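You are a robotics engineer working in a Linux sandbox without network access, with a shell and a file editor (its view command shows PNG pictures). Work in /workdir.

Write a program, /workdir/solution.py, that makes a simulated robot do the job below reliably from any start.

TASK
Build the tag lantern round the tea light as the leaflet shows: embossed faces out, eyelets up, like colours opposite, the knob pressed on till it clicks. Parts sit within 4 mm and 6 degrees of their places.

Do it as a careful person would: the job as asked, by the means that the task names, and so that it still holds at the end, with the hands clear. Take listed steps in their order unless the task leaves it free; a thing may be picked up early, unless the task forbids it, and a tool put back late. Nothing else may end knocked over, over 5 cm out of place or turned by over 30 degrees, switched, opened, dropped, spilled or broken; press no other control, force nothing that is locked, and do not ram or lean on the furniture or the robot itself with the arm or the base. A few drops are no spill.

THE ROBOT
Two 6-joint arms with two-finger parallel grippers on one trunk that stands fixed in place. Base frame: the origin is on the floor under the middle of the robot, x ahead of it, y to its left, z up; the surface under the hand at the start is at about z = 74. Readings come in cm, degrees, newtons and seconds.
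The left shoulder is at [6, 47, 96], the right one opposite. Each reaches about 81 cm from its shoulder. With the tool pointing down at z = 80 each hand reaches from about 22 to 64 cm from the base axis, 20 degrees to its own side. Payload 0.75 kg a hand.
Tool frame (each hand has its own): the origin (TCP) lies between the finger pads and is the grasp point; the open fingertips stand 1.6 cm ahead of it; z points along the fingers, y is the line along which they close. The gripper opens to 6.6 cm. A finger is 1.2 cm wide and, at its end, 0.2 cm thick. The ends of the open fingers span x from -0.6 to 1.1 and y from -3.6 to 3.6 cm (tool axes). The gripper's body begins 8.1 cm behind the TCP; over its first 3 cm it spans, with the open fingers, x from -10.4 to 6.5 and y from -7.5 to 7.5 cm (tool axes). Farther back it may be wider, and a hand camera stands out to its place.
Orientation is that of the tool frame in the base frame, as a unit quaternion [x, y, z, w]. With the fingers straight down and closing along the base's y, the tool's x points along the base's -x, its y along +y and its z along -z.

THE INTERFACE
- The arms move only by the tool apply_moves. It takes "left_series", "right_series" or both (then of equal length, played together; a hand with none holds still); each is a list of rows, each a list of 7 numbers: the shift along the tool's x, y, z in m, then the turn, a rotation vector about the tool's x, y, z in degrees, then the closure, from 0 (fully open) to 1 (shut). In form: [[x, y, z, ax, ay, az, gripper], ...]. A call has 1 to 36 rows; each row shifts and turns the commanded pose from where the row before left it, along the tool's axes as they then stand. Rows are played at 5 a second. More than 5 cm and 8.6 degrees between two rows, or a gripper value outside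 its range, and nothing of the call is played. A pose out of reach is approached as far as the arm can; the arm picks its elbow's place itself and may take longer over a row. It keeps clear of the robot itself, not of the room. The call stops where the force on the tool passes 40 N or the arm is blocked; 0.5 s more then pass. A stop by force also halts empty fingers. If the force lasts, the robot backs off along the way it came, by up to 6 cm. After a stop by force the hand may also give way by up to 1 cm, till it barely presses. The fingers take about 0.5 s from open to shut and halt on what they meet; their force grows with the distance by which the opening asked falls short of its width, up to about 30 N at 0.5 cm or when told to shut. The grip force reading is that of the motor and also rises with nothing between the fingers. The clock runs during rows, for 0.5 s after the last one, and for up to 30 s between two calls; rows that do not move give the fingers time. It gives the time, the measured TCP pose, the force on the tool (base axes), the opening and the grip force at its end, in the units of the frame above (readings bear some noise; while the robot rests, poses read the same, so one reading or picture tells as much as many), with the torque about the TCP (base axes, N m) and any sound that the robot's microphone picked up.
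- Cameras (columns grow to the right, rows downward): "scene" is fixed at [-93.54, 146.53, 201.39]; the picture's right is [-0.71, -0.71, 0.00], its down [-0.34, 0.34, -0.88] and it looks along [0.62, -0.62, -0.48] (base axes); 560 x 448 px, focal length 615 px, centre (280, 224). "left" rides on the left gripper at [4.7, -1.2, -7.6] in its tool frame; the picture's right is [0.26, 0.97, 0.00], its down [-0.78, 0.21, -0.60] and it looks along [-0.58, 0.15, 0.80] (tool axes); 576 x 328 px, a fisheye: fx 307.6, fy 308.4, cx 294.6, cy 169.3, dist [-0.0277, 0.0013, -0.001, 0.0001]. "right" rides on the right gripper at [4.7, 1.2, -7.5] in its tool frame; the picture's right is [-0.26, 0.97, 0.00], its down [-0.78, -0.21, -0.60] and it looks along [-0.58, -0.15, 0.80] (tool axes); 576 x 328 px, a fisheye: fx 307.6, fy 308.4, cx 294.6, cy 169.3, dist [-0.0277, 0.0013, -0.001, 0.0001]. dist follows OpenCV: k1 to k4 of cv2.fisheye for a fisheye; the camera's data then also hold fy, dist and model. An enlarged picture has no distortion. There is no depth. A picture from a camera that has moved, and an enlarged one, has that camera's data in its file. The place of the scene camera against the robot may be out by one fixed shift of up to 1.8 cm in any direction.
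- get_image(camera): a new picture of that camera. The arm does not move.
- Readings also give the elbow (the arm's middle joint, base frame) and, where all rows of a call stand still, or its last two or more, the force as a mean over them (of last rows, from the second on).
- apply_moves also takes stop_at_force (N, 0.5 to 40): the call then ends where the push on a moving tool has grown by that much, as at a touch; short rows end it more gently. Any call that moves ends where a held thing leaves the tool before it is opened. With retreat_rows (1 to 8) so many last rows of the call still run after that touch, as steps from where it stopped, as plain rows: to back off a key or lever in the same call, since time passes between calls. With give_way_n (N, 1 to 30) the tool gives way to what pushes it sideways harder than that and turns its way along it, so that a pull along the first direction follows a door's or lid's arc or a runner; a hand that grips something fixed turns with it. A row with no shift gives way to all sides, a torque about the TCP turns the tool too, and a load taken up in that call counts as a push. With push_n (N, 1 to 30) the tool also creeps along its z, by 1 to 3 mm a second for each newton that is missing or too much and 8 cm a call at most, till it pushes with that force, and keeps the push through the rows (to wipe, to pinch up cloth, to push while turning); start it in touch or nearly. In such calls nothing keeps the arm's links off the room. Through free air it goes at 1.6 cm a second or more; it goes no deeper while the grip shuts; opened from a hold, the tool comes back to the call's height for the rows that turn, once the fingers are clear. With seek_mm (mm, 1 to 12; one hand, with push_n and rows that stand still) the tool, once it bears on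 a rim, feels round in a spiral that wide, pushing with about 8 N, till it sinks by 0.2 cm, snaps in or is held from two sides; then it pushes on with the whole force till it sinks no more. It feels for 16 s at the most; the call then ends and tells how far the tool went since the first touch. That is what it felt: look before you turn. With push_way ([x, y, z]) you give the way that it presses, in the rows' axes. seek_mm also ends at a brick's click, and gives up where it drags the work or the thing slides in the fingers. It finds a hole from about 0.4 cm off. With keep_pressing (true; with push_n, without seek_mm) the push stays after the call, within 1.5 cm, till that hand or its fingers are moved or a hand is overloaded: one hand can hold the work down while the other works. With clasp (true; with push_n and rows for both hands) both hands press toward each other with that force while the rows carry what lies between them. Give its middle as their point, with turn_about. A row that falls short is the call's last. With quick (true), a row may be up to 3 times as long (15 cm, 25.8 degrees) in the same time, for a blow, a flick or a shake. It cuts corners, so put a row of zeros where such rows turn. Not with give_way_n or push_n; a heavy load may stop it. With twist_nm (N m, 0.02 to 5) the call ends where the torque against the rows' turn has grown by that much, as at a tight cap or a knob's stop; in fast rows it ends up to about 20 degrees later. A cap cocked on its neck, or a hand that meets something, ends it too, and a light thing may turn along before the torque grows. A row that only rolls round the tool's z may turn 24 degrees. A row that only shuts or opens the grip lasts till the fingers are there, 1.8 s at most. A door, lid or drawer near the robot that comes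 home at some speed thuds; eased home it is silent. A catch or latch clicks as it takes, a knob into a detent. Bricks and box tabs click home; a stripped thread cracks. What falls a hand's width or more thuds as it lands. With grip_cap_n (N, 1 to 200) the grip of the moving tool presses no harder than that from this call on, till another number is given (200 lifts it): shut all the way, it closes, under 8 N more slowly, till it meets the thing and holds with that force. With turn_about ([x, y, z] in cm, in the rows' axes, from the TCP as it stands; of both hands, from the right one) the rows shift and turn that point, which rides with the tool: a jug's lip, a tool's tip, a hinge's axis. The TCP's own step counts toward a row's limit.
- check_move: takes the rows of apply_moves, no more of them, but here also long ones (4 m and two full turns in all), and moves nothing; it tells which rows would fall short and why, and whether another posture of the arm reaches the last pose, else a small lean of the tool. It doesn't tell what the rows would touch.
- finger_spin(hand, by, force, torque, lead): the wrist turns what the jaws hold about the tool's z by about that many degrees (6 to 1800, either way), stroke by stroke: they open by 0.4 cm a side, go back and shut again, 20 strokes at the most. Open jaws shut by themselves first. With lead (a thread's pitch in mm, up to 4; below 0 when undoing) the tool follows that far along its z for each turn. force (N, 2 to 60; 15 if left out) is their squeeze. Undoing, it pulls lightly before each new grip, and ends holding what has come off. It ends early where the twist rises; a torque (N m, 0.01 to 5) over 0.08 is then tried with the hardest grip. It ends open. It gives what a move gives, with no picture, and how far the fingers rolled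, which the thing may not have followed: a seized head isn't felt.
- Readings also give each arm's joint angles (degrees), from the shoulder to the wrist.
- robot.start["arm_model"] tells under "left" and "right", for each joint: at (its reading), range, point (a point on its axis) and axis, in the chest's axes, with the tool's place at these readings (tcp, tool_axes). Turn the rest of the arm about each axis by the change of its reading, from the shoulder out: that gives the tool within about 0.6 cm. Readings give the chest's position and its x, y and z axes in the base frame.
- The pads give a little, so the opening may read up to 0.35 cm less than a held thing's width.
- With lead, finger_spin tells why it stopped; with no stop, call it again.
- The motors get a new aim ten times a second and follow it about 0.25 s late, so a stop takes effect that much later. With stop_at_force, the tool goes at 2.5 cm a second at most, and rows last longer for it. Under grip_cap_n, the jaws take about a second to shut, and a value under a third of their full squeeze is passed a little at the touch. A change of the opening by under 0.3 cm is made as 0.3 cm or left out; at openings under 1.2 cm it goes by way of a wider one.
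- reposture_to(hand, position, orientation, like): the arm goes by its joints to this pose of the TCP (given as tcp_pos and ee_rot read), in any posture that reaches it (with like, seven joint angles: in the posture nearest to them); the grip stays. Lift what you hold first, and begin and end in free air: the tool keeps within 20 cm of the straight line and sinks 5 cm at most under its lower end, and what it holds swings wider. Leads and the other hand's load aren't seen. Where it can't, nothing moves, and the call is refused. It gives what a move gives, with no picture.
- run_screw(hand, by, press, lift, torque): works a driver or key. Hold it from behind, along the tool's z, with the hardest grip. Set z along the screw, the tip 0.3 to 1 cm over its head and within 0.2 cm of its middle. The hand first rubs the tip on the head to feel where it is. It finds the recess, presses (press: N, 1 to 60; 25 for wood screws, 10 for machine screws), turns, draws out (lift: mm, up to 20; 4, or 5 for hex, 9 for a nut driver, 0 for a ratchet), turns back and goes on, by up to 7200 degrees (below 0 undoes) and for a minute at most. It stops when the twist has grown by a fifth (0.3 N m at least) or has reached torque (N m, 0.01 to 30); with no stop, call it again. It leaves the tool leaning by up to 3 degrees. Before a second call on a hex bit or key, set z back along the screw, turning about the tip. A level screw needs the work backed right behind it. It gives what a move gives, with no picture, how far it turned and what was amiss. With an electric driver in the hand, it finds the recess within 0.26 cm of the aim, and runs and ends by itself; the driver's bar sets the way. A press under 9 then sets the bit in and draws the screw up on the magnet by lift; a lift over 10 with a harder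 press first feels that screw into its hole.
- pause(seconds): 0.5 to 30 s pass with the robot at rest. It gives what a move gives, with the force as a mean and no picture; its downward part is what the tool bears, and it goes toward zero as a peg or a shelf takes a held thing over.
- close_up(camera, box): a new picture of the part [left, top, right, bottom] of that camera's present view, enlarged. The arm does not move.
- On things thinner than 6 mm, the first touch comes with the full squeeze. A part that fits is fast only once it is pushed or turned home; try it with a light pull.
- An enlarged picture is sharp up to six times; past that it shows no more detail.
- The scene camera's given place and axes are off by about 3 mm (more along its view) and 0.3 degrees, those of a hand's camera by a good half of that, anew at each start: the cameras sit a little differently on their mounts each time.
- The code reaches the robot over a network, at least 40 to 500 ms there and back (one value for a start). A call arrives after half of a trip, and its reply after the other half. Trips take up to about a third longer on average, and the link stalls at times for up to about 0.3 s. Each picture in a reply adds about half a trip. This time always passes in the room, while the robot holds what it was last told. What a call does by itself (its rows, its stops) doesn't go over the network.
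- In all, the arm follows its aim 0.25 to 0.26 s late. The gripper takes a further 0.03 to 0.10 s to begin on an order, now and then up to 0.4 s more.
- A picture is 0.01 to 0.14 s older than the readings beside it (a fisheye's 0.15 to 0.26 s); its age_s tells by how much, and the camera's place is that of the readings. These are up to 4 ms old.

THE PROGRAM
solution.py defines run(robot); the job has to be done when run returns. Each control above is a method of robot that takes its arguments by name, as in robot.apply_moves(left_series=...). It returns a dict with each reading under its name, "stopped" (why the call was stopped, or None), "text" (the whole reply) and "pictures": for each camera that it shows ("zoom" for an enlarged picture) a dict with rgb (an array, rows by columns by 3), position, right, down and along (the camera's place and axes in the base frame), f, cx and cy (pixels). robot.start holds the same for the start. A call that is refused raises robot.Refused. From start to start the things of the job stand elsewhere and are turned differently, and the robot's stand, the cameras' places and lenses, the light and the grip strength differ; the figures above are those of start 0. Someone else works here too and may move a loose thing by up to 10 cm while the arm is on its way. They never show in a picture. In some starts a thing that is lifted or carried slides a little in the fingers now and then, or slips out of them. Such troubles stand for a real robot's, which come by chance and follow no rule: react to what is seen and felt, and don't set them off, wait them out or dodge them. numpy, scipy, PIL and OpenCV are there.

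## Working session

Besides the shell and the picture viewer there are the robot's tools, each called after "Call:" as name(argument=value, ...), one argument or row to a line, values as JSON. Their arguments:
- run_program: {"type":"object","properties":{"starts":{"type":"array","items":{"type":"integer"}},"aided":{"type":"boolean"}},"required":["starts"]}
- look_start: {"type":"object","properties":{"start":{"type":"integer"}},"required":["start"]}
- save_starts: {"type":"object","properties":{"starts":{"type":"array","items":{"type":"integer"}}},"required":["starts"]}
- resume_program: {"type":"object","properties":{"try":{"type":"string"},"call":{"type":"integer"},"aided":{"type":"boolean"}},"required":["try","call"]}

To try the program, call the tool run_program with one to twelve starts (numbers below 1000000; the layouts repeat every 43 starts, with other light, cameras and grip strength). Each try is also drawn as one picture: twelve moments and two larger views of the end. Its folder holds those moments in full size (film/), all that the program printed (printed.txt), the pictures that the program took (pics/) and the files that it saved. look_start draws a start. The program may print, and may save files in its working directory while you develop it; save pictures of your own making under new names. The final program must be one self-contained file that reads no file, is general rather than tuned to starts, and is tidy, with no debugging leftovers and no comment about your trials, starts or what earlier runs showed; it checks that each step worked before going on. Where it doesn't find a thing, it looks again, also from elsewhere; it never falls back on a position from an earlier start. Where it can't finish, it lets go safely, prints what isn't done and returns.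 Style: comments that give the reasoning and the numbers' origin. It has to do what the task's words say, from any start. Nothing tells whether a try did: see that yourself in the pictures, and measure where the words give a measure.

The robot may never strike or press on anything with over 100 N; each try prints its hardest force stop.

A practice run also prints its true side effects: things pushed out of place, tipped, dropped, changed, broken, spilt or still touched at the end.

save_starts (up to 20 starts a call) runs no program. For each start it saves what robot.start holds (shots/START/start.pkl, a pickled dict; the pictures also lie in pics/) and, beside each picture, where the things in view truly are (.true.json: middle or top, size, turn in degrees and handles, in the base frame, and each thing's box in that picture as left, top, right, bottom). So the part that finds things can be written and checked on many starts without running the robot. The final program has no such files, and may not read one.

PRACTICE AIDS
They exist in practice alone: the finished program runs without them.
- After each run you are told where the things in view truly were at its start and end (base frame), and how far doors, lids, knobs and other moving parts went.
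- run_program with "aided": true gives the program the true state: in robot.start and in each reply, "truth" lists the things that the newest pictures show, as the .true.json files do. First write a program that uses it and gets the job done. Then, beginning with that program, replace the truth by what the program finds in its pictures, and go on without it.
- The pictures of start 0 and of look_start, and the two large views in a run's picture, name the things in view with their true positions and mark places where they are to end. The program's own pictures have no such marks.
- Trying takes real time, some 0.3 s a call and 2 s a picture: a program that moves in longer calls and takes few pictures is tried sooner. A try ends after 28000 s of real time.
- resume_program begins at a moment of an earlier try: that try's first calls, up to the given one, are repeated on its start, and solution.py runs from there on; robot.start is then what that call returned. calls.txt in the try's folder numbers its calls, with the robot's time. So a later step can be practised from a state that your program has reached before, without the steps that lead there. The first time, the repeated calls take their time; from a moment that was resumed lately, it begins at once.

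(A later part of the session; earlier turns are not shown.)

```bash
cd /workdir && cat src/p50_cell.py src/p55_survey.py
```

```text
# ======================================================================================
# The cell: both arms among the things, free paths, and looking.
# ======================================================================================

def strain(joints):
    """0 for an easy posture; about 1 for a stretched elbow or a straight or twisted wrist."""
    return (ramp(joints[2], 50, 24) ** 2 + ramp(joints[4], 35, 14) ** 2 + ramp(joints[4], 105, 122) ** 2
            + 0.5 * (joints[3] / 90) ** 2 + (joints[5] / 165) ** 4)


class Cell:
    def __init__(self, robot):
        self.link = Link(robot)
        self.left, self.right = Arm(self.link, "left"), Arm(self.link, "right")
        table, stand = ((15, 100), (-75, 75), (60, TABLE_Z)), ((-25, 20), (-65, 65), (60, 86))
        wall = (-25, 100), (-75, -62), (60, 140)
        self.furniture = [Body(np.eye(4), make_blocks(box)) for box in (table, stand, wall)]
        self.things = []

    def other(self, arm):
        return self.right if arm is self.left else self.left

    def obstacles(self, arm, ignore=()):
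        """All that this arm must keep clear of, as (shape, pose)."""
        standing = [body for body in self.furniture + self.things if body not in ignore and not (
            body.rides_on(self.left.hand) or body.rides_on(self.right.hand))]
        return [(body.shape, body.world) for body in standing]

    def room(self, mine, obstacles, enough=0.0):
        """The least gap between two sets of (shape, pose); it stops short once under `enough`."""
        least = 6.0
        for shape, T in mine:
            for other, U in obstacles:
                least = min(least, gap_between(shape, T, other, U))
                if least < enough:
                    return least
        return least

    def choose(self, arm, options, obstacles, margin=0.2):
        """The best of several plans, each (cost, [(tool pose, opening), ...], *whatever is to be returned).

        Strained postures and narrow gaps add to the cost."""
        postures, gaps, ranked = {}, {}, []
        for cost, stations, *rest in options:
            keys = [((np.round(T, 3) + 0.0).tobytes(), opening) for T, opening in stations]
            for key, (T, _) in zip(keys, stations):
                if key not in postures:
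                    postures[key] = arm.posture(T)
                if postures[key] is None:
                    break
            else:
                ranked.append((cost + max(strain(postures[key]) for key in keys), keys, stations, rest))
        best, best_cost = None, np.inf
        for cost, keys, stations, rest in sorted(ranked, key=lambda plan: plan[0]):
            if cost >= best_cost:
                break
            for key, (T, opening) in zip(keys, stations):
                if key not in gaps:
                    gaps[key] = self.room([(make_hand(opening), T), arm.bodies(postures[key])[1]], obstacles, margin)
                if gaps[key] < margin:
                    break
            else:
                cost += sum(0.6 * ramp(gaps[key], margin + 1.0, margin) ** 2 for key in keys)
                if cost < best_cost:
                    best, best_cost = rest, cost
        return best

    def travel(self, arm, T, margin=1.5):
        """Goes to a pose by the joints, over whatever stands between."""
        arm.seen_error = np.eye(4)
        first, last = arm.joints(), arm.posture(T)
        last = None if last is None else arm.solve(T, last)
        if last is None:
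            raise Trouble(f"the {arm.side} arm can't reach {np.round(T[:3, 3])}")
        obstacles = self.obstacles(arm) + self.other(arm).bodies()
        ends = [(arm.pose(joints)[:3, 3], self.room(arm.bodies(joints), obstacles, -9) - 0.15) for joints in (first, last)]

        def is_free(a, b):
            path = pace([a, b])
            for joints in path[len(path) // 2:] + path[:len(path) // 2]:
                mine = arm.bodies(joints)
                if is_easy(a) and is_easy(b) and not is_easy(joints):
                    return False
                # Within 5 cm of either end the gap may be as narrow as it is there.
                need = min(margin, *(gap + 0.3 * max(0, np.linalg.norm(mine[0][1][:3, 3] - at) - 5) for at, gap in ends))
                if self.room(mine, obstacles, need) < need:
                    return False
            return True

        if is_free(first, last):
            return arm.follow(pace([first, last]))
        # Routes grow from both ends until two of them meet: first up, then back along the fingers, then anyhow.
        routes, random = ([[first]], [[last]]), np.random.default_rng(0)
        for attempt in range(240):
            own, others = routes[attempt % 2], routes[1 - attempt % 2]
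            stage = attempt // 2
            route = own[-1] if stage < 6 else own[random.integers(len(own))]
            here = arm.pose(route[-1])
            step = -5 * here[:3, 2] if stage % 2 else 6 * UP
            if stage >= 6:
                step, here = step + random.normal(size=3) * 5, here @ pose(R=turn(random.normal(size=3) * 12))
            via = arm.solve(shifted(here, step), route[-1])
            if via is not None and is_easy(via) and is_free(route[-1], via):
                own.append(route + [via])
                for far in others[::-1][:4]:
                    if is_free(via, far[-1]):
                        route = own[-1] + far[::-1]
                        return arm.follow(pace(route[::-1] if attempt % 2 else route))
        raise Trouble(f"the {arm.side} arm has no free way to {np.round(T[:3, 3])}")

    def picture(self, arm, points=None, pad=0.6):
        """An enlarged picture of these points and `pad` cm round them, or the camera's whole view."""
        blockers = [arm.hand, self.other(arm).hand] + self.things
        if points is None:
            return View(self.link.call("get_image", camera=arm.side)["pictures"][arm.side], arm.camera, blockers)
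        local = apply(inverse(arm.camera.world), points)
        pixels = project(arm.lens, local)
        pad *= arm.lens["f"] / np.linalg.norm(local, axis=1).min()
        low, high = np.maximum(pixels.min(0) - pad, 0), np.minimum(pixels.max(0) + pad, HAND_PICTURE)
        half = np.minimum(max(48, (high - low).max() / 2), HAND_PICTURE / 2)  # 96 pixels make a sixfold zoom
        middle = np.clip((low + high) / 2, half, HAND_PICTURE - half)
        box = [int(value) for value in (*(middle - half), *(middle + half))]
        return View(self.link.call("close_up", camera=arm.side, box=box)["pictures"]["zoom"], arm.camera, blockers)

    def viewpoint(self, arm, points, distance, slant, azimuth=None, extra=(), sight=None):
        """A free pose from which the camera sees the points, from about `distance` cm away,
        `slant` degrees off the vertical and, if given, looking toward one of the `azimuth` directions.

        `extra` lists further obstacles; `sight` what may hide the points, if not the obstacles."""
        middle = points.mean(0)
        obstacles = self.obstacles(arm) + list(extra)
        radial = bearing(middle - arm.shoulder)
        ranked = []
        for toward, lean, roll, up, far in itertools.product(
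                range(-75, 76, 15), (0, 15, 30, 45, 60), (0, -45, 45, -90, 90), (15, 3), (1, 1.2, 1.45, 1.75)):
            T = tool((0, 0, 0), radial + toward, lean, roll)
            way = T[:3, :3] @ arm.mount[:3, :3] @ [0, -np.sin(up * RAD), np.cos(up * RAD)]
            cost = ((np.arccos(-way[2]) / RAD - slant) / 15) ** 2 + 3 * (far - 1) + abs(roll) / 300 + 0.2 * (up < 10)
            if azimuth is not None:
                cost += (np.abs(wrap(bearing(way) - np.array(azimuth))).min() / 20) ** 2
            if cost < 6:
                eye = middle - way * distance * far
                T[:3, 3] = eye - T[:3, :3] @ arm.mount[:3, 3]
                joints = arm.posture(T)
                if joints is not None:
                    ranked.append((cost + strain(joints), joints, T, eye))
        best, best_cost = None, np.inf
        for cost, joints, T, eye in sorted(ranked, key=lambda option: option[0]):
            if cost >= best_cost:
                break
            mine = arm.bodies(joints)
            cost += 8 * (1 - in_sight(eye, points, (obstacles if sight is None else sight) + mine).mean())
            if cost < best_cost and self.room(mine, obstacles, 2.5) >= 2.5:
                best, best_cost = T, cost
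        if best is None:
            raise Trouble(f"the {arm.side} hand finds no place to look from")
        return best


def pace(route):
    """Joint angles along a route, one set for a row; each leg starts and ends gently."""
    path = []
    for a, b in zip(route, route[1:]):
        # About 3 cm or 7 degrees of the tool's motion make the longest step.
        length = np.abs((b - a) / [3, 3, 4, 7, 7, 7]).max()
        count = int(1.4 * length) + 2 if length > 0 else 0
        path += [a + (b - a) * (1 - np.cos(np.pi * k / count)) / 2 for k in range(1, count + 1)]
    return path or [route[-1]]


HAND_PICTURE = np.array([576, 328])


# ======================================================================================
# The survey: the arms' offsets, and where the parts lie.
# ======================================================================================

GRID_STEP = 0.5
GRID = np.stack(np.meshgrid(np.arange(24, 68, GRID_STEP), np.arange(-62, 54, GRID_STEP), indexing="ij"), -1)


def patches(views, test, width, heights, known=()):
    """A map of the table: how much each place looks like a patch of that colour and width."""
    total, count = np.zeros((2, GRID[..., 0].size))
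    for view, z in itertools.product(views, heights):
        points = np.c_[GRID.reshape(-1, 2), np.full(len(total), z)]
        seen = view.sees(points, known)
        if seen.any():
            total[seen] += test(view.colours(view.project(points[seen])))
            count[seen] += 1
    share = (total / (count + 0.3 * len(heights))).reshape(GRID.shape[:2])
    inner, outer = (cv2.blur(share, (2 * int(size / GRID_STEP / 2) + 1,) * 2) for size in (0.8 * width, width + 5))
    return inner - outer


def peaks(score, count, least=0.1):
    """The best places on a map, 4 cm or more apart."""
    score, found = score.copy(), []
    while len(found) < count and score.max() > least:
        found.append(GRID[np.unravel_index(score.argmax(), score.shape)])
        score[np.linalg.norm(GRID - found[-1], axis=-1) < 4] = 0
    return found


def board_pose(score, places):
    """The pose of a board that puts all its places on high spots of a map."""
    best = -np.inf, None
    for yaw in range(-30, 31, 2):
        steps = np.round(np.array(places) @ turn([0, 0, yaw])[:2, :2].T / GRID_STEP).astype(int)
        total = sum(np.roll(np.sqrt(score.clip(0)), -step, (0, 1)) for step in steps)
        if total.max() > best[0]:
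            best = total.max(), upright([*GRID[np.unravel_index(total.argmax(), total.shape)], BOARD_Z], yaw)
    return best[1]


def axis_turns(tilts, apart):
    """Turns that tilt the z axis by these angles, in directions about `apart` degrees from each other."""
    return [turn(tilt * heading(way)) for tilt in tilts
            for way in np.linspace(0, 360, max(1, round(360 * np.sin(tilt * RAD) / apart)), endpoint=False)]


# How a loose part shows from afar (colour, width, height), and how it may lie: the height of its
# origin over the ground and the doubt of that, the turns to try and the doubt of the tilt round each.
Look = collections.namedtuple("Look", "test width height origin depth turns tilt")
QUARTER = [turn([0, 0, yaw]) for yaw in range(0, 90, 15)]
LOOKS = {FOOT: Look(is_dark_wood, 10, 76.0, FOOT_HEIGHT, 1.2, QUARTER, 3),
         FRAME: Look(is_dark_wood, 9, 76.3, 0.7, 0.6, QUARTER, 6),
         ROOF: Look(is_red_copper, 8, 76.5, 1.3, 0.6, QUARTER, 7),
         TEA_LIGHT: Look(is_cream, 3.8, 76.0, 0.2, 0.4, axis_turns((0, 20), 20), 7),
         KNOB: Look(is_jet, 2, 75.6, 1.05, 0.25, axis_turns(range(0, 181, 30), 30), 10)}
ENOUGH_SUPPORT = 0.55


class Survey(Cell):
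    def __init__(self, robot):
        super().__init__(robot)
        self.foot, self.tea_light = Body(np.eye(4), FOOT, name="foot"), Body(np.eye(4), TEA_LIGHT, name="tea light")
        self.frame, self.roof = Body(np.eye(4), FRAME, name="frame"), Body(np.eye(4), ROOF, name="roof")
        self.knob = Body(np.eye(4), KNOB, name="knob")
        self.posts, self.tags = [], []

    def survey(self):
        # Until the parts are known, the hands keep above all that may stand on the table.
        unknown = Body(np.eye(4), make_blocks(((25, 70), (-55, 45), (70, 90)), ((63, 90), (-30, 30), (70, 102))))
        self.furniture.append(unknown)
        self.calibrate()
        left, right = self.overlook(self.left), self.overlook(self.right)
        self.posts = self.find_board(self.left, left, POST_BOARD, POST_PLACES, {POST: is_jet})
        self.tags = self.find_board(self.right, right, TAG_BOARD, TAG_PLACES, {PINK_TAG: is_pink, TEAL_TAG: is_teal})
        # The leaflet leans back from about 19 cm behind the tag board's middle; the table begins 20 cm before it.
        x = self.tags[0].parent.at[0]
        leaflet = np.vstack([box_corners((x + front, x + 45), (-60, 30), (z,)) for front, z in ((17, 74), (23, 101))])
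        self.furniture.append(Body(np.eye(4), Shape().solid(leaflet, edges=False)))
        self.furniture.remove(unknown)
        self.table_front = x - 19
        self.find(self.left, self.frame, left)
        self.find(self.left, self.tea_light, left)
        self.find(self.right, self.roof, right)

    def park(self, arm):
        side = np.sign(arm.shoulder[1])
        self.travel(arm, tool([32, 40 * side, 105], -20 * side))

    def calibrate(self):
        """Each joint truly stands some degrees off its reading. Both hands look at the foot from
        three sides; the offsets are those under which it is one foot, lying flat on the table."""
        for _ in range(3):
            sightings = []
            for arm in (self.left, self.right):
                arm.offsets, arm.doubt = np.zeros(6), RAW_DOUBT
            for arm in (self.left, self.right):
                self.park(self.other(arm))
                for slant, swing in ((35, 0), (50, 25), (40, -25)):
                    self.sight_foot(arm, slant, swing, bool(sightings))
                    sightings.append((arm, arm.joints(), inverse(self.foot.T) @ arm.hand.world))
                    misfit = self.solve_offsets(sightings)
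            # If the foot was moved meanwhile, the sightings don't agree.
            if misfit < 4:
                self.left.doubt = self.right.doubt = HAND_DOUBT
                self.things.append(self.foot)
                return
        raise Trouble("the arms' offsets could not be measured")

    def sight_foot(self, arm, slant, swing, known):
        """Lays the foot on a picture, with the hand taken to be where it is believed."""
        spots = [self.foot.at] * known + [np.array([x, y, 76.0]) for x, y in ((46, -3), (42, 8), (42, -14), (55, -3))]
        for spot in spots:
            points = spot + square_stack((6, 0))
            self.travel(arm, self.viewpoint(arm, points, 30, slant, [bearing(spot - arm.shoulder) + swing], sight=[]), 3)
            look = LOOKS[FOOT]
            score = patches([self.overview(arm)], look.test, look.width, [look.height])
            for place in peaks(score * (np.abs(GRID[..., 1]) < 22), 2):
                if self.examine(arm, self.foot, place)[0] > ENOUGH_SUPPORT:
                    return
        raise Trouble("the foot is nowhere to be seen")

    def solve_offsets(self, sightings):
        """Fits the offsets and the foot's place; returns the largest misfit, in units of the usual one."""
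        def foot_at(x):
            return upright([x[12], x[13], TABLE_Z + FOOT_HEIGHT], x[14])

        def misfits(x):
            found = []
            for arm, joints, from_foot in sightings:
                hand = arm.kinematics.forward(joints + (x[:6] if arm is self.left else x[6:12]))
                quarter = 90 * np.round((yaw_of(hand @ inverse(from_foot)) - x[14]) / 90)
                found.append(difference(hand, foot_at(x) @ upright((0, 0, 0), quarter) @ from_foot))
            return np.r_[(np.array(found) / [0.2, 0.2, 0.3, 0.3, 0.3, 0.3]).ravel(), x[:12] / 4]

        fit = least_squares(misfits, np.r_[self.left.offsets, self.right.offsets, self.foot.at[:2], yaw_of(self.foot.T)])
        self.left.offsets, self.right.offsets, self.foot.T = fit.x[:6], fit.x[6:12], foot_at(fit.x)
        return np.abs(fit.fun).max()

    def overview(self, arm):
        """The camera's whole view; the hands count as a little larger than they are, lest they pass for parts."""
        view = self.picture(arm)
        own = Body(arm.hand.T, make_hand(round(arm.reading("opening"), 1), 0.3))
        view.blockers = [own] + [Body(T, shape) for shape, T in self.other(arm).bodies()]
        return view

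    def overlook(self, arm, again=0):
        """Three views of the arm's half of the table; each time `again`, from other places."""
        side, views = np.sign(arm.shoulder[1]), []
        self.park(self.other(arm))
        for y, swing in ((13, 0), (27, 0), (41, -15)) if again % 2 == 0 else ((8, -25), (22, 20), (46, -30)):
            x = 34 + 6 * again
            self.travel(arm, tool((x, y * side, 101), swing * side, -12 + 8 * again * (abs(y) < 15)), 3)
            views.append(self.overview(arm))
        return views

    def find_board(self, arm, views, shape, places, kinds):
        """Finds a board by the four parts that stand on it, and returns those."""
        for again in range(1, 4):
            maps = {kind: patches(views, test, 2, (78, 80.5, 83)) for kind, test in kinds.items()}
            board = Body(board_pose(sum(maps.values()), places), shape, doubt=(0.7, 0.7, 0.02, 0.05, 0.05, 3), name="board")
            parts = []
            for x, y in places:
                near = np.linalg.norm(GRID - apply(board.T, [x, y, 0])[:2], axis=-1) < 1.5
                kind = max(maps, key=lambda kind: maps[kind][near].sum())
                parts.append(Body(upright((x, y, 0), 180), kind, board, name="post" if kind is POST else "tag"))
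            self.things += [board] + parts
            points = np.vstack([apply(part.world, part.shape.corners) for part in parts])
            self.park(self.other(arm))
            self.travel(arm, self.viewpoint(arm, points, 34, 45, [yaw_of(board.T)], sight=[]), 3)
            fit = Fit([self.picture(arm, points, 2)], parts, [board]).search().run()
            if min(fit.support(part)[0] for part in parts) > 0.25:
                return parts
            del self.things[-5:]
            views = self.overlook(arm, again % 3)
        raise Trouble(f"the {parts[0].name}s are nowhere to be seen")

    def ground(self, place):
        """The height of the table or board at a place."""
        boards = [body for body in self.things if body.name == "board"]
        on_board = any(np.abs(apply(inverse(board.T), [*place[:2], 0])[:2]).max() < 13 for board in boards)
        return BOARD_Z if on_board else TABLE_Z

    def examine(self, arm, part, place):
        """Lays a part, turned every way it may lie, on an enlarged picture of a place."""
        look = LOOKS[part.shape]
        half = 0.6 * look.width
        view = self.picture(arm, np.r_[place, look.height] + square_stack((half, -1), (half, 2)), 1.5)
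        part.parent = None
        return self.try_turns([view], part, [*place, self.ground(place) + look.origin]), view

    def try_turns(self, views, part, at):
        look, tries = LOOKS[part.shape], []
        part.doubt = np.array([0.7, 0.7, look.depth, look.tilt, look.tilt, 6])
        for R in look.turns:
            part.T = pose(at, R)
            share, count = Fit(views, [part], [part]).search().search(0.4).polish((5, 3)).support()
            tries.append((share * ramp(count, 10, 40), part.T))
        share, part.T = max(tries, key=lambda tried: tried[0])
        return share

    def find(self, arm, part, views=None):
        """Finds a loose part: first its colour from afar, then its edges from two sides."""
        look = LOOKS[part.shape]
        if part in self.things:
            self.things.remove(part)
        for again in range(3):
            views = views if views and not again else self.overlook(arm, again)
            score = patches(views, look.test, look.width, [look.height], self.things)
            if part is not self.foot:
                score[np.linalg.norm(GRID - self.foot.at[:2], axis=-1) < 6] = 0
            for place in peaks(score, 3):
                if self.inspect(arm, part, place):
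                    self.things.append(part)
                    return
        raise Trouble(f"the {part.name} is nowhere to be seen")

    def inspect(self, arm, part, place):
        look = LOOKS[part.shape]
        points = np.r_[place, look.height] + square_stack((0.4 * look.width, 0))
        radial, sight = bearing(points[0] - arm.shoulder), [(body.shape, body.world) for body in self.things]
        self.park(self.other(arm))
        # The part may reach 7 cm above the table, and so may others that are yet to be found.
        low = [(make_blocks(((20, 70), (-62, 50), (70, 81))), np.eye(4))]
        distance = 15 + look.width
        self.travel(arm, self.viewpoint(arm, points, distance, 35, [radial + 25], low, sight), 3)
        share, first = self.examine(arm, part, place)
        if share < 0.8 * ENOUGH_SUPPORT:
            return False
        self.travel(arm, self.viewpoint(arm, points, distance, 55, [radial - 25], low, sight), 3)
        second = self.picture(arm, apply(part.world, part.shape.corners), 1.5)
        Fit([second], [part], [arm.hand]).search(1.5).search(0.4)
        self.try_turns([first, second], part, part.at)
        fit = Fit([first, second], [part], [part, first.camera.parent, arm.hand]).search(0.3).polish()
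        return fit.support()[0] > ENOUGH_SUPPORT
```

```bash
cd /workdir && cat src/p60_job.py
```

```text
# ======================================================================================
# Grips and seats. A grip is the tool's pose in the part's frame.
# ======================================================================================

def tips(at, toward, lean, roll=0.0):
    """The tool's pose with the fingers' ends, 1.6 cm beyond the TCP, at a point."""
    return tool(at, toward, lean, roll) @ pose([0, 0, -1.6])


def low_tips(at, toward, lean):
    """The same for the fingers' lower corners, 0.6 cm beside their middles."""
    return tips(at + 0.6 * np.sin(lean * RAD) * UP, toward, lean)


def foot_grips():
    """One finger in the recess, the other against a side or, if need be, a corner."""
    for side, lean, way in itertools.product(range(0, 360, 45), (0, 15, 30, 40), (90, -90)):
        outside = 5.0 if side % 90 == 0 else 7.0
        middle = heading(side) * (outside + 1.9) / 2 - (RECESS_DEPTH - 0.05) * UP
        yield (lean / 40) ** 2 + (side % 90 > 0), low_tips(middle, side + way, lean), outside - 1.9


def tea_light_grips():
    for toward, lean in itertools.product(range(0, 360, 20), (0, 15, 30, 45)):
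        yield abs(lean - 15) / 40, low_tips(1.05 * UP, toward, lean), 3.8


def post_grips():
    """The more the hand leans, the lower it must grip for its camera to see the post's lower end."""
    for toward, (lean, height) in itertools.product(range(0, 360, 90), ((10, 8.5), (20, 6.2), (30, 4.7), (40, 3.7))):
        yield abs(lean - 20) / 40, tool(height * UP, toward, lean), 1.6


def tag_grips():
    """By the faces, near the top, so that the fingers end between the posts."""
    for toward, lean, roll in itertools.product((90, -90), (0, 10, 20, 30), (0, 180)):
        if lean or not roll:
            yield lean / 30, tips((TAG_HEIGHT - 2.3) * UP + heading(toward) * lean / 40, toward, lean, roll), 0.2


def frame_grips():
    """Across one of the four bars."""
    for side, lean, way in itertools.product(range(0, 360, 90), (0, 15, 30, 40), (90, -90)):
        middle = 3.35 * heading(side) + heading(side + way) * lean / 60 + 0.25 * UP
        yield abs(lean - 15) / 50, low_tips(middle, side + way, lean), 2.3


def roof_grips():
    """By the cupola."""
    for toward, lean in itertools.product(range(0, 360, 90), (0, 10, 20, 30, 40)):
        yield lean / 50, low_tips(2.2 * UP, toward, lean), 2.85


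def knob_grips():
    """Across the ball, square to its axis; the fingers end 0.6 cm past its middle."""
    for toward, lean in itertools.product(range(0, 360, 20), range(0, 181, 15)):
        yield lean / 90, tool(0.2 * UP, toward, lean) @ pose([0, 0, -1.0]), 2.0


def entering(seat, low, height, inset=0.0, tilt=0.0):
    """A part's pose on the way to its seat. Its point `low` is `height` above its place and drawn
    `inset` toward the middle, and the part is tilted so that this point goes in first."""
    outward = np.sign(low) * [1, 1, 0]
    return seat @ pose(low - inset * outward + height * UP, turn(np.cross(UP, outward) * tilt)) @ pose(-low)


def spun(T, step):
    return [T @ upright((0, 0, 0), yaw) for yaw in range(0, 360, step)]


def in_view(arm, points):
    local = apply(inverse(arm.camera.world), points)
    pixels = project(arm.lens, local)
    return points[(local[:, 2] > 1) & ((pixels > 6) & (pixels < HAND_PICTURE - 6)).all(1)]


def outline(*bodies):
    return np.vstack([apply(body.world, body.shape.dots) for body in bodies])


def stand_off(part, grip, opening):
    """How far behind a grip the open fingers are well clear of the part, though 1 cm out."""
    hand = make_hand(opening)
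    return next((back for back in (6, 8, 10) if gap_between(hand, grip @ pose([0, 0, -back]), part.shape, np.eye(4)) > 1.6), 11)


class Lost(Trouble):
    """A part isn't where it was thought to be."""

    def __init__(self, part):
        super().__init__(f"the {part.name} isn't where it should be")
        self.part = part


# ======================================================================================
# Handling: taking a part, measuring it over its seat, letting go.
# ======================================================================================

class Hands(Survey):
    def __init__(self, robot):
        super().__init__(robot)
        self.built = [self.foot]

    def plan(self, arm, part, grips, seats, rise, play):
        """The grip, its width and the seat that suit best. `seats` lists (cost, pose); the part
        must come from `rise` above its seat, and the fingers open by `play` beyond its width."""
        def options():
            for cost, grip, width in grips:
                T = part.world @ grip
                opening = round(min(width + play, 6.5), 1)
                taking = [(T, opening), (T @ pose([0, 0, -stand_off(part, grip, opening)]), opening),
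                          (shifted(T, 4 * UP), round(width, 1))]
                for more, seat in seats:
                    loose = round(min(width + 1.2, 6.5), 1)
                    leaving = [(seat @ grip, loose), (seat @ grip @ pose([0, 0, -5]), loose),
                               (shifted(seat @ grip, rise * UP), round(width, 1))]
                    yield cost + more, taking + leaving, grip, width, opening, seat

        best = self.choose(arm, options(), self.obstacles(arm, [part]))
        if best is None:
            raise Trouble(f"no grip on the {part.name} is free and within reach")
        return best

    def take(self, arm, part, grip, width, opening):
        """Comes at a part along the fingers, looking twice on the way, and shuts them on it."""
        arm.grip(opening)
        far = stand_off(part, grip, opening)
        self.travel(arm, part.world @ grip @ pose([0, 0, -far]))
        on_board = part.parent is not None and part.parent.name == "board"
        views, free = [], [part, part.parent] if on_board else [part]
        part.doubt = np.array([0.05, 0.05, 0.02, 0.7, 0.7, 1.5] if on_board else [0.3, 0.3, 0.15, 2, 2, 3])
        for back in (far - 3.5, None):
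            for view in views:
                view.camera.parent.attach(arm.hand)  # so short a move is read well enough to join the views
            views.append(self.picture(arm, in_view(arm, outline(part)), 1.2))
            fit = Fit(views, [part], free + [arm.hand])
            fit.run() if back else fit.search(0.3).polish()
            if min(Fit([view], [part], free).support()[0] for view in views) < 0.35:
                raise Lost(part)
            arm.correct(arm.hand.T)
            arm.line(part.world @ grip @ pose([0, 0, -(back or 0)]))
        arm.settle(part.world @ grip, 0.1)
        if not width - 0.5 < arm.grip(0) < width + 0.35:
            raise Lost(part)
        arm.hold(part, grip)

    def lift(self, arm):
        """Straight up, until the part is clear of its holder, in which it may rub."""
        part, obstacles = arm.held, self.obstacles(arm)
        rise = next((up for up in range(3, 14) if self.room([(part.shape, shifted(part.world, up * UP))], obstacles) > 0.5), 4)
        arm.line(shifted(arm.pose(), rise * UP), step=0.8, free=False)
        arm.line(shifted(arm.pose(), UP))

    def let_go(self, arm, parent, width):
        part, arm.held = arm.held, None
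        part.attach(parent)
        arm.grip(min(width + 1.2, 6.5))
        arm.line(arm.pose() @ pose([0, 0, -5]), step=1.0)

    def pictures(self, arm, focus):
        """Two enlarged pictures: the focus with what surrounds it, and the focus alone."""
        wide = outline(*self.built, *[arm.held for arm in (self.left, self.right) if arm.held])
        wide = np.vstack([focus, wide[np.linalg.norm(wide - focus.mean(0), axis=1) < 9]])
        return [self.picture(arm, points) for points in (in_view(arm, wide), in_view(arm, focus)) if len(points) > 1]

    def watch(self, arm, focus, slant, azimuths, stations, clear):
        """Sends the other hand to look at the focus, out of the way of this one's `stations`."""
        other = self.other(arm)
        extra = arm.bodies() + [body for T in stations for body in arm.bodies(arm.reach(T))]
        sight = [(body.shape, body.world) for body in self.things if body not in clear] + arm.bodies()[:2]
        self.travel(other, self.viewpoint(other, focus, 20, slant, azimuths, extra, sight))

    def side_views(self, other, focus):
        """Pictures by the watching hand, laid on the lantern, which a touch may have shifted a little."""
        views, foot = self.pictures(other, focus), self.foot
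        foot.doubt = np.array([0.3, 0.3, 0, 0, 0, 1.2])
        start = foot.T, other.hand.T
        for scale in (1.3, 3):
            foot.T, other.hand.T = start
            if Fit(views, self.built, [foot, other.hand]).search(scale).run().support()[0] > 0.6:
                other.correct(other.hand.T)
                return views
        foot.T, other.hand.T = start
        raise Lost(foot)

    def measure(self, arm, base, focus):
        """Finds the held part against the `base` that is to take it, in the pictures of both hands."""
        held, other = arm.held, self.other(arm)
        side, own = self.side_views(other, focus), self.pictures(arm, focus)
        views, loose = own + side, [body for body in base if body is not self.foot]
        start = arm.hand.T, arm.pads.T
        for scale in (1, 3):  # the wider search is for a part that has slid in the fingers
            arm.hand.T, arm.pads.T = start
            Fit(own, [held], [arm.pads]).search(scale).search(0.3).polish()
            Fit(views, self.built + [held], [arm.hand]).search(1.6).search(0.4)
            Fit(views, [held], [arm.pads]).search(0.7 * scale).polish()
            for body in loose:
                Fit(views, [body], [body]).search(2)
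            fit = Fit(views, self.built + [held], [arm.pads, arm.hand, other.hand] + loose).polish((6, 4, 3, 3))
            if fit.support(held)[0] > 0.45:
                arm.correct(arm.hand.T)
                return fit
        arm.hand.T, arm.pads.T = start
        raise Lost(held)

    def line_up(self, arm, goal, points, within):
        """Hovers 3 mm over a pose of the held part, so that a dip of the shoulder alone would bring
        its `points` there `within` so many cm along its x and y. Elbow and wrist stick and then jump
        by 1 or 2 mm: it takes some tries, and while the part goes in they had better rest."""
        grip, middle = arm.pads.T @ arm.held.T, points.mean(0)
        z, point = apply(goal, middle)[2], apply(grip, middle)
        aim = arm.dipped(arm.reach(arm.carrying(goal)), point, z + 0.3)
        rested = False
        for _ in range(30):
            joints = arm.joints()
            miss = apply(inverse(goal) @ arm.pose(arm.dipped(joints, point, z)) @ grip, points) - points
            high_enough = 0.1 < apply(arm.pose(), point)[2] - z < 0.6
            good = high_enough and (np.abs(miss[:, :2]) < within).all()
            if good and rested:
                break
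            rested = good
            arm.follow([joints if good else np.r_[aim[0], joints[1], aim[2:]] if high_enough else aim])

    def dip(self, arm, depth):
        """Lowers the held part by the shoulder alone."""
        point = (arm.pads.T @ arm.held.T)[:3, 3]
        joints = arm.joints()
        arm.follow([arm.dipped(joints, point, arm.held.at[2] - depth * part) for part in (0.25, 0.5, 0.75, 1)], free=False)
```

```bash
cd /workdir && cat src/p70_build.py; cat dev/dev.py dev/load.py solution.py
```

```text
# ======================================================================================
# Building the lantern.
# ======================================================================================

# How a part goes in. `low` are its points that enter first and `depth` is how far they go below the
# rim; it counts as in once it is within `slack` of that. The other hand watches at `slant` from the
# vertical. Afterwards the part has `play` (cm and degrees, as a body's doubt) in its seat.
Joint = collections.namedtuple("Joint", "grips low depth slack slant play")
TAG_JOINT = Joint(tag_grips, box_corners((0,), (-2.7, 2.7), (0,)), POST_LENGTH - SOCKET_DEPTH, 0.45, 55,
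                  (0.04, 0.06, 0.02, 0.4, 0.3, 0.5))
JOINTS = {
    TEA_LIGHT: Joint(tea_light_grips, circle(1.9, 0, sides=4), RECESS_DEPTH, 0.33, 60, (0.05, 0.05, 0.02, 0.3, 0.3, 0)),
    POST: Joint(post_grips, square(0.8, 0), SOCKET_DEPTH, 0.7, 58, (0.02, 0.02, 0.02, 0.5, 0.5, 0.7)),
    PINK_TAG: TAG_JOINT,
    TEAL_TAG: TAG_JOINT,
    FRAME: Joint(frame_grips, np.array(CORNERS), PIN_LENGTH, 0.35, 70, (0.15, 0.15, 0.03, 0.3, 0.3, 1.0)),
    ROOF: Joint(roof_grips, square(2.1, -SPIGOT_DEPTH), SPIGOT_DEPTH, 0.4, 70, (0.15, 0.15, 0.03, 0.3, 0.3, 1.5)),
    KNOB: Joint(knob_grips, np.array([[0, 0, -1.1]]), 0.55, 0.3, 75, (0.03, 0.03, 0.03, 0.5, 0.5, 0)),
}

# These go in by one corner: drawn in, it finds the hole even when 2 mm off, and pushed to the wall
# it guides the rest. Waypoints are (that corner's height over the rim, inset, tilt).
FUNNELS = {
    TEA_LIGHT: [(0.3, 0.15, 10), (-0.18, 0.15, 10), (-0.2, -0.1, 10), (-0.45, -0.1, 2), (-0.7, 0, 0)],
    POST: [(0.3, 0.25, 8), (-0.25, 0.25, 8), (-0.3, -0.1, 8), (-0.6, -0.12, 5), (-1.1, -0.12, 1), (-1.9, -0.1, 0)],
    ROOF: [(0.3, 0.25, 4), (-0.2, 0.25, 4), (-0.25, -0.1, 4), (-0.6, -0.1, 1), (-1.25, 0, 0)],
}


class Builder(Hands):
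    def build(self):
        self.survey()
        self.bring_foot_near()
        self.set_tea_light()
        self.set_posts()
        self.set_tags()
        self.set_frame()
        self.set_roof()

    def building_place(self):
        """Where both arms reach every side of the lantern: near the table's front, a little to the
        right, since the right arm must stand upright over the tags. The way there must be free."""
        foot = self.foot
        others = [(body.shape, body.world) for body in self.things if body is not foot]
        need = min(1.0, self.room([(FOOT, foot.T)], others, -9) - 0.1)
        front = max(35.0, self.table_front + 6)
        places = [foot.T] + [upright((front + dx, y, foot.at[2]), yaw_of(foot.T) + wrap(yaw - yaw_of(foot.T), 90))
                             for dx, y, yaw in itertools.product((0, 2, 4, 7, 10), range(-7, 5), (-5, 10, 25))]

        def cost(T):
            return (((max(T[0, 3], front) - front) / 2.5) ** 2 + ((T[1, 3] + 6) / 3) ** 2
                    + (wrap(yaw_of(T) - 10, 90) / 15) ** 2 - 0.7 * (T is foot.T))

        for T in sorted(places, key=cost):
            if all(self.room([(FOOT, between(foot.T, T, part))], others, need) >= need for part in np.linspace(1, 0.1, 10)):
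                return T
        return foot.T

    def bring_foot_near(self):
        foot = self.foot
        for _ in range(5):
            goal = self.building_place()
            if goal is foot.T:
                return
            seats = [(4 * (1 - part), between(foot.T, goal, part)) for part in (1, 0.5)]
            try:
                arm = self.right
                grip, width, opening, seat = self.plan(arm, foot, foot_grips(), seats, 4, 1.5)
            except Trouble:
                arm = self.left
                grip, width, opening, seat = self.plan(arm, foot, foot_grips(), seats, 4, 1.5)
            self.park(self.other(arm))
            try:
                self.take(arm, foot, grip, width, opening)
                arm.line(seat @ grip, step=1.0, free=False)
                self.let_go(arm, None, width)
                self.check_foot(arm)
            except Lost as trouble:
                print(f"{trouble}; looking for it")
                self.back_off(arm)
                self.sight_foot(arm, 35, 0, True)
                self.check_foot(arm)

    def back_off(self, arm):
        if arm.reading("opening") < 6:
            arm.grip(min(arm.reading("opening") + 1.5, 6.5))
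        arm.line(arm.pose() @ pose([0, 0, -4]), step=1.0, free=False)

    def check_foot(self, arm):
        """Looks where the foot now stands; it always lies flat on the table."""
        foot = self.foot
        foot.T = upright([*foot.at[:2], TABLE_Z + FOOT_HEIGHT], yaw_of(foot.T))
        foot.doubt = np.array([0.8, 0.8, 0, 0, 0, 4])
        self.travel(arm, self.viewpoint(arm, outline(foot), 26, 40, sight=[]))
        fit = Fit([self.picture(arm, outline(foot), 2.5)], [foot], [foot, arm.hand]).search().run()
        if fit.support()[0] < ENOUGH_SUPPORT:
            raise Lost(foot)

    def set_tea_light(self):
        self.fit(self.left, self.tea_light, self.foot, spun(pose(-RECESS_DEPTH * UP), 20), [self.foot])

    def set_posts(self):
        """The far sockets come first, so that no post stands in the hand's way."""
        shoulder = self.left.shoulder
        sockets = sorted(CORNERS, key=lambda corner: -np.linalg.norm(apply(self.foot.T, corner) - shoulder))
        for post, corner in zip(sorted(self.posts, key=lambda post: post.at[1]), sockets):
            if post not in self.built:
                self.fit(self.left, post, self.foot, spun(pose(corner - SOCKET_DEPTH * UP), 90), [self.foot])

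    def set_tags(self):
        """Pink first, as in the leaflet. The second of a colour goes opposite the first."""
        sides = [0, 90, 180, 270]
        for kind in (PINK_TAG, TEAL_TAG):
            allowed = sides
            pair = [tag for tag in self.tags if tag.shape is kind]
            for tag in sorted(pair, key=lambda tag: -np.linalg.norm(tag.at - self.right.shoulder)):
                if tag not in self.built:
                    self.fit(self.right, tag, self.foot, [upright(PITCH * heading(side), side) for side in allowed], self.posts)
                side = round(yaw_of(tag.T) / 90) % 4 * 90
                sides, allowed = [other for other in sides if other != side], [(side + 180) % 360]

    def set_frame(self):
        self.fit(self.left, self.frame, self.foot, spun(pose((POST_LENGTH - SOCKET_DEPTH) * UP), 90), self.posts)

    def set_roof(self):
        self.fit(self.right, self.roof, self.frame, spun(pose(FRAME_HEIGHT * UP), 90), [self.frame])

    def fit(self, arm, part, parent, seats, base):
        """Brings a part to one of its `seats`, which are given in the frame of the `parent`."""
        joint = JOINTS[part.shape]
        for _ in range(3):
            self.park(self.other(arm))
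            offers = [(0, parent.world @ seat) for seat in seats]
            grip, width, opening, chosen = self.plan(arm, part, joint.grips(), offers, joint.depth + 2, 1.8)
            seat = Body(inverse(parent.world) @ chosen, parent=parent)
            try:
                self.take(arm, part, grip, width, opening)
            except Lost as trouble:
                print(f"{trouble}; looking for it")
                self.back_off(arm)
                self.find(arm, part)
                continue
            self.lift(arm)
            near = [body for body in base if np.linalg.norm((body.at - seat.at)[:2]) < 5]
            self.insert(arm, joint, seat, near)
            self.let_go(arm, parent, width)
            if self.confirm(arm, part, seat):
                part.T, part.doubt = seat.T, np.array(joint.play, float)
                self.built.append(part)
                return
        raise Trouble(f"the {part.name} won't stay in its place")

    def aim(self, seat, base):
        """The seat's pose; posts lean a little in their sockets, and what goes on them must follow their tops."""
        posts = [post for post in base if post.shape is POST]
        if not posts:
            return seat.world
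        tops = np.array([apply(post.T, POST_LENGTH * UP)[:2] for post in posts]) @ [1, 1j]
        sockets = np.array([PITCH * np.sign(post.T[:2, 3]) for post in posts]) @ [1, 1j]
        shift, yaw = tops.mean() - sockets.mean(), np.angle(np.vdot(sockets - sockets.mean(), tops - tops.mean()))
        return self.foot.world @ pose(seat.T[:3, 3] + [shift.real, shift.imag, 0], turn([0, 0, yaw / RAD]) @ seat.T[:3, :3])

    def insert(self, arm, joint, seat, base):
        """Measures the held part over its seat and puts it in; after a miss it lifts it and measures anew."""
        part = arm.held
        focus = self.focus(part, seat, joint)
        enter = self.ease_in if part.shape in FUNNELS else self.slide_in if part.name == "tag" else self.lower_on
        clear = joint.depth + 1.1 + PIN_LENGTH * (part.name == "tag")

        def station(height):
            return arm.carrying(self.aim(seat, base) @ pose(height * UP))

        self.travel(arm, station(clear + 1.3))
        arm.line(station(clear))
        azimuths = yaw_of(seat.world) + np.array([45, 135, -45, -135]) if part.name == "tag" else None
        self.watch(arm, focus, joint.slant, azimuths, [station(h) for h in (0, joint.depth, clear + 3)], [self.foot])
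        for _ in range(8):
            self.measure(arm, base, focus)
            if enter(arm, joint, seat, base, focus):
                return
            arm.line(shifted(arm.pose(), (clear - 0.5 - self.height(part, seat)) * UP), step=0.4, free=False)
        raise Trouble(f"the {part.name} won't go in")

    def height(self, part, seat):
        return part.at[2] - seat.at[2]

    def ease_in(self, arm, joint, seat, base, focus):
        # The corner toward the shoulder goes in first: that tilt brings the wrist nearer.
        part, low = arm.held, min(joint.low.round(6), key=lambda point: np.linalg.norm(apply(seat.world, point) - arm.shoulder))

        def stations():
            return [arm.carrying(entering(seat.world, low, joint.depth + over, *rest)) for over, *rest in FUNNELS[part.shape]]

        arm.line(stations()[0])
        self.measure(arm, base, focus)
        arm.settle(stations()[0], 0.05, point=apply(arm.pads.T @ part.T, low))
        arm.line(*stations()[1:], step=0.25, free=False)
        return self.height(part, seat) < joint.slack

    def pass_rim(self, arm, joint, seat, base, focus, within, depth):
        """Lines the part up over the rim, measures it again from there, and dips it `depth` deep."""
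        def rim():
            return self.aim(seat, base) @ pose(joint.depth * UP)

        arm.line(arm.carrying(shifted(rim(), max(0.4, self.height(arm.held, seat) - joint.depth - 0.5) * UP)))
        arm.line(arm.carrying(shifted(rim(), 0.3 * UP)), free=False)
        self.measure(arm, base, focus)
        self.line_up(arm, rim(), joint.low, within)
        self.dip(arm, self.height(arm.held, seat) - joint.depth + depth)
        return joint.depth - self.height(arm.held, seat) > depth / 2

    def slide_in(self, arm, joint, seat, base, focus):
        """A tag has 0.6 mm to spare across its grooves and 1 mm along. Beside a groove it can still go
        down by pushing the post away, and would jam further on; so it is checked 2 cm in."""
        tag = arm.held
        if not self.pass_rim(arm, joint, seat, base, focus, (0.035, 0.08), 0.8):
            return False
        arm.line(arm.carrying(self.aim(seat, base) @ pose((joint.depth - 2) * UP)), step=0.3, free=False)
        self.measure(arm, base, focus)
        tops = np.array([apply(inverse(tag.world) @ post.world, (POST_LENGTH - 1) * UP)[:2] for post in base])
        if (np.abs(tops) > [0.18, PITCH + 0.25]).any():
            return False
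        arm.line(*[arm.carrying(seat.world @ pose(up * UP)) for up in (joint.depth - 3, 0.1)], step=0.6, free=False)
        return self.height(tag, seat) < joint.slack + 0.2

    def lower_on(self, arm, joint, seat, base, focus):
        """The pins' cones find the frame's holes from 2.5 mm off."""
        if not self.pass_rim(arm, joint, seat, base, focus, (0.08, 0.08), 0.6):
            return False
        arm.line(arm.carrying(self.aim(seat, base) @ pose(-0.25 * UP)), step=0.25, free=False)
        return self.height(arm.held, seat) < joint.slack

    def focus(self, part, seat, joint):
        """Points round the rim that the part must pass."""
        rim = joint.low[0, 2] + joint.depth
        wide = {"tag": (0.8, 3.9), "frame": (3.9, 3.9), "roof": (4.0, 4.0), "tea light": (2.2, 2.2)}.get(part.name, (1.4, 1.4))
        return apply(seat.world, box_corners(*[np.linspace(-half, half, int(half) + 2) for half in wide], (rim + 0.05, rim + 2.2)))

    def confirm(self, arm, part, seat):
        """Whether the part, let go, sits within 3 mm and 4 degrees of its seat."""
        other, points = self.other(arm), outline(part)
        views = self.side_views(other, points) + self.pictures(arm, points)
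        part.doubt = np.array([0.25, 0.25, 0.25, 2.5, 2.5, 2.5])
        Fit(views, self.built, [arm.hand]).run()
        Fit(views, [part], [part]).run()
        fit = Fit(views, self.built + [part], [part, arm.hand, other.hand]).polish()
        miss = inverse(seat.world) @ part.world
        yaw = 0 if part.shape in (TEA_LIGHT, KNOB) else yaw_of(miss)
        return fit.support(part)[0] > 0.35 and np.linalg.norm(miss[:3, 3]) < 0.3 and max(tilt_of(miss), abs(yaw)) < 4
"""instrumentation for the src program"""
from load import *
import load, io, traceback, os
LOG=open('log.txt','w'); CALLS=open('moves.txt','w'); NC=[0]; T0=time.time(); TRUTH={}; NSAVE=[0]; SAVE=[True]
def log(*a): print('%4d %4.0fs'%(NC[0],time.time()-T0),*a,file=LOG,flush=True)
def save(name,ims,cols=None,sc=1.):
    if not SAVE[0]: return
    NSAVE[0]+=1; sheet(ims,cols or min(len(ims),4),sc,out='v%04d_%03d_%s.jpg'%(NC[0],NSAVE[0],name.replace(' ','')))
_call=Link.call
def call(self,control,**kw):
    NC[0]+=1; r=_call(self,control,**kw)
    for t in r.get('truth') or []:
        L=TRUTH.setdefault(t['name'],[]); L[:]=[u for u in L if ('post' in t['name'] or 'tag' in t['name']) and 'board' not in t['name'] and np.linalg.norm(np.subtract(u['centre'],t['centre']))>2]+[t]
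    if 'time_s' in r:
        side='left' if 'left_series' in kw else 'right'
        print(NC[0],control,side,len(kw.get(side+'_series',[])),{k:v for k,v in kw.items() if 'series' not in k},'t',r['time_s'],r[side+'_tcp_pos'],'q',r[side+'_joint angles'],'F',r[side+'_contact_force'],'op',r[side+'_opening'],'STOP '+str(r['stopped']) if r['stopped'] else '',[l for l in r['text'].split('\n') if not l.startswith(('time_s','left_','right_','chest','truth','left joints allow','right joints allow'))],file=CALLS,flush=True)
    return r
Link.call=call
MID={'foot':-1.1,'tea light':1.8,'frame':.5,'roof':1.575,'knob':0,'post':6.7,'tag':5.4}
def err(part):
    key={'post':'grooved','tag':'pierced','roof':'copper'}.get(part.name,part.name); c=apply(part.world,[0,0,MID[part.name]])
    ts=[t for n,L in TRUTH.items() if key in n for t in L]
    s='%s at %s yaw %.0f tilt %.1f'%(part.name,c,yaw_of(part.world),tilt_of(part.world))
    if not ts: return s
    t=min(ts,key=lambda t:np.linalg.norm(c-t['centre']))
    return s+' | err %s yaw %.0f true tilt %s'%(c-t['centre'],wrap(yaw_of(part.world)-t['yaw'],90),t['tilt'])
def after(cls,name):
    def deco(g):
        f=getattr(cls,name)
        def w(self,*a,**k):
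            r=f(self,*a,**k); g(self,r,*a,**k); return r
        setattr(cls,name,w)
    return deco
LAST=[None]
@after(Fit,'polish')
def _(self,r,*a,**k): LAST[0]=self
def show(name,F=None,sc=1.):
    F=F or LAST[0]; save(name,[overlay(v,F.targets) for v in F.views],sc=sc)
@after(Survey,'examine')
def _(self,r,arm,part,place,*a): log('  examine',part.name,place,'share %.2f'%r[0]); save('ex_'+part.name,[overlay(r[1],[part])])
@after(Survey,'solve_offsets')
def _(self,r,s):
    if len(s)==6: log('offsets',self.left.offsets,self.right.offsets,'misfit %.1f'%r,err(self.foot))
@after(Survey,'inspect')
def _(self,r,arm,part,place): log('inspect',r,np.array(LAST[0].support()),err(part)); show('in_'+part.name)
@after(Survey,'find_board')
def _(self,r,*a): log('board',[round(LAST[0].support(p)[0],2) for p in r],err(r[0]),err(r[-1])); show('board')
@after(Survey,'overlook')
def _(self,r,*a): save('over',[v.rgb[::-1,::-1,::-1].astype('u1') for v in r])
SEAT=[None]
def before(cls,name):
    def deco(g):
        f=getattr(cls,name)
        def w(self,*a,**k):
            g(self,*a,**k); return f(self,*a,**k)
        setattr(cls,name,w)
    return deco
def grip_text(G):
    z=G[:3,2]; return 'lean %.0f toward %.0f x %s'%(np.arccos(-z[2])/RAD,bearing(z),G[:3,0])
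@after(Hands,'plan')
def _(self,r,arm,part,*a): log('plan',arm.side,part.name,'pick',grip_text(part.world@r[0]),'seat',grip_text(r[3]@r[0]),r[3][:3,3],'q',arm.posture(part.world@r[0]).round(),arm.posture(r[3]@r[0]).round())
@after(Hands,'take')
def _(self,r,arm,part,*a): log('took',np.array(LAST[0].support()),'open',arm.reading('opening'),'F',arm.reading('contact_force'),err(part))
@before(Arm,'settle')
def _(self,T,within=0,*a,**k):
    if within==.1: show('take'); log('  at grip',np.array(LAST[0].support()),err(LAST[0].targets[0]))
@after(Arm,'settle')
def _(self,r,T,within=0,tries=0,point=(0,0,0)): log('  settled',(apply(self.pose(),point)-apply(T,point))*10,'mm')
@before(Builder,'insert')
def _(self,arm,joint,seat,base): SEAT[0]=(seat,base,joint,arm.held)
def rel(self):
    seat,base,joint,part=SEAT[0]; e=inverse(self.aim(seat,base))@part.world
    return 'rel %s %s'%(e[:3,3]-[0,0,joint.depth],turn_of(e).round(1))
@after(Hands,'measure')
def _(self,F,arm,base,*a):
    log('  measure',rel(self),*(['grooves',np.array([apply(inverse(arm.held.world)@p.world,(POST_LENGTH-1)*UP)[:2] for p in base]).round(2).tolist()] if arm.held.name=='tag' else []),'sup',[round(F.support(b)[0],2) for b in F.targets],'pads',arm.pads.T[:3,3],turn_of(arm.pads.T).round(1),'tops',[(apply(b.T,POST_LENGTH*UP)[:2]-PITCH*np.sign(b.T[:2,3])).round(2).tolist() for b in base if b.shape is POST]); show('m_'+arm.held.name,F)
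@after(Arm,'line')
def _(self,r,*poses,**k):
    if k.get('free',True)==False: log('  touchy line miss',difference(self.pose(),poses[-1]),'F',self.reading('contact_force'),r['stopped'] or '')
@after(Builder,'confirm')
def _(self,r,arm,part,seat):
    e=inverse(seat.world)@part.world; log('confirm',r,e[:3,3],turn_of(e).round(1),np.array(LAST[0].support(part)),err(part)); show('c_'+part.name)
@after(Hands,'line_up')
def _(self,r,arm,goal,points,within):
    grip=arm.pads.T@arm.held.T; m=points.mean(0); z=apply(goal,m)[2]; pt=apply(grip,m)
    log('  lined up',((apply(inverse(goal)@arm.pose(arm.dipped(arm.joints(),pt,z))@grip,points)-points)[:,:2]*10).round(1).tolist(),rel(self))
@after(Hands,'dip')
def _(self,r,arm,d): log('  dipped',rel(self),'F',arm.reading('contact_force'))
@after(Hands,'side_views')
def _(self,r,*a): log('  side %.2f'%LAST[0].support()[0],err(self.foot))
KD=[]
@after(Arm,'play')
def _(self,r,*a,**k):
    q=self.joints(); c=self.kinematics.solve(self.command,q)
    if c is None or r['stopped']: return
    T,P,A=self.kinematics.chain(q); F=np.array(self.reading('contact_force')); M=np.array(self.reading('ft_torque'))
    KD.append(np.r_[self.side=='left',c-q,np.cross(A,(T[:3,3]-P)/100)@F+A@M])
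    if len(KD)%20==0: np.save('kd.npy',KD)
@after(Builder,'check_foot')
def _(self,r,arm): log('foot',np.array(LAST[0].support()),err(self.foot))
@after(Builder,'building_place')
def _(self,r): log('place',r[:2,3],round(yaw_of(r)),r is self.foot.T)
@after(Builder,'fit')
def _(self,r,arm,part,*a): checkpoint(self,'%02d'%len(self.built))
SHAPES={k:v for k,v in vars(load).items() if isinstance(v,Shape)}
class P(pickle.Pickler):
    def persistent_id(self,o):
        if isinstance(o,Link): return 'link'
        if isinstance(o,Shape):
            for k,v in SHAPES.items():
                if v is o: return k
def checkpoint(cell,name):
    with open(f'cp_{name}.pkl','wb') as f: P(f).dump((NC[0],cell))
    log('== checkpoint',name)
def dump(name,cell,*extra):
    with open(f'{name}.pkl','wb') as f: P(f).dump(({k:v for k,v in cell.link.readings.items() if k not in('pictures','truth')},cell,extra))
def offline(path):
    class R: start={}
    link=Link(R)
    class U(pickle.Unpickler):
        def persistent_load(self,k): return link if k=='link' else SHAPES[k]
    link.readings,cell,extra=U(open(path,'rb')).load(); return cell,extra
def dump_on_trouble(cls,name):
    f=getattr(cls,name)
    def w(self,*a,**k):
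        try: return f(self,*a,**k)
        except Trouble as t:
            log('!!',name,t)
            try: dump(f'fail_{NC[0]}_{name}',self,[list(x) if hasattr(x,'__next__') else x for x in a],k)
            except Exception as e: log('no dump',e)
            raise
    setattr(cls,name,w)
for n in ('travel','viewpoint'): dump_on_trouble(Cell,n)
dump_on_trouble(Hands,'plan')
def restore(robot,path):
    link=Link(robot)
    class U(pickle.Unpickler):
        def persistent_load(self,k): return link if k=='link' else SHAPES[k]
    NC[0],cell=U(open(path,'rb')).load(); return cell
import glob,pickle,sys,time
for _f in sorted(glob.glob('/workdir/src/p*.py')): exec(compile(open(_f).read(),_f,'exec'))
np.set_printoptions(precision=2,suppress=True,linewidth=170)
def overlay(view,bodies,gamma=.7,hand=False):
    im=(np.clip(view.rgb[:,:,::-1]/255,0,1)**gamma*255).astype('u1').copy()
    for b in bodies:
        e=Edges(view,b,bodies,[],most=600)
        if not e.count: continue
        m,w=nearest_edge(e,3)
        for u,mm,ww in zip(e.pixels,m,w):
            col=(0,255,0) if abs(mm)<1.6 and ww>.25 else (0,0,255)
            cv2.circle(im,(int((u[0]-.5)*16),int((u[1]-.5)*16)),13,col,-1,cv2.LINE_AA,4)
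    if hand:
        for b in view.blockers:
            for c in (b.shape.corners[:32],b.shape.corners[32:64]) if len(b.shape.corners)>100 and b.name in('left','right') else ():
                P=apply(b.world,c); H=ConvexHull(c)
                S=np.vstack([P[s[i]]+np.linspace(0,1,30)[:,None]*(P[s[(i+1)%3]]-P[s[i]]) for s in H.simplices for i in range(3)])
                S=S[(S-view.camera.at)@view.camera.world[:3,2]>.3]
                for u in view.project(S):
                    if abs(u).max()<2000: cv2.circle(im,(int(u[0]),int(u[1])),1,(255,255,0),-1)
    return im
def sheet(ims,cols=3,sc=1.,out='/tmp/a.png',names=None):
    ims=[cv2.resize(i,None,fx=sc,fy=sc,interpolation=cv2.INTER_AREA if sc<1 else cv2.INTER_CUBIC) if sc!=1 else i for i in ims]
    h=max(i.shape[0] for i in ims); w=max(i.shape[1] for i in ims); rows=(len(ims)+cols-1)//cols
    M=np.zeros((rows*h,cols*w,3),np.uint8)
    for k,i in enumerate(ims):
        r,c=divmod(k,cols); M[r*h:r*h+i.shape[0],c*w:c*w+i.shape[1]]=i
        cv2.putText(M,str(names[k] if names else k),(c*w+3,r*h+13),0,0.45,(0,255,255),1)
    cv2.imwrite(out,M)
def campose(p): return pose(p['position'],np.array([p['right'],p['down'],p['along']]).T)
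import sys; sys.path.insert(0,'/workdir/dev')
from dev import *
def run(robot):
    try:
        c=Builder(robot); c.build()
    except Exception: log(traceback.format_exc())
```

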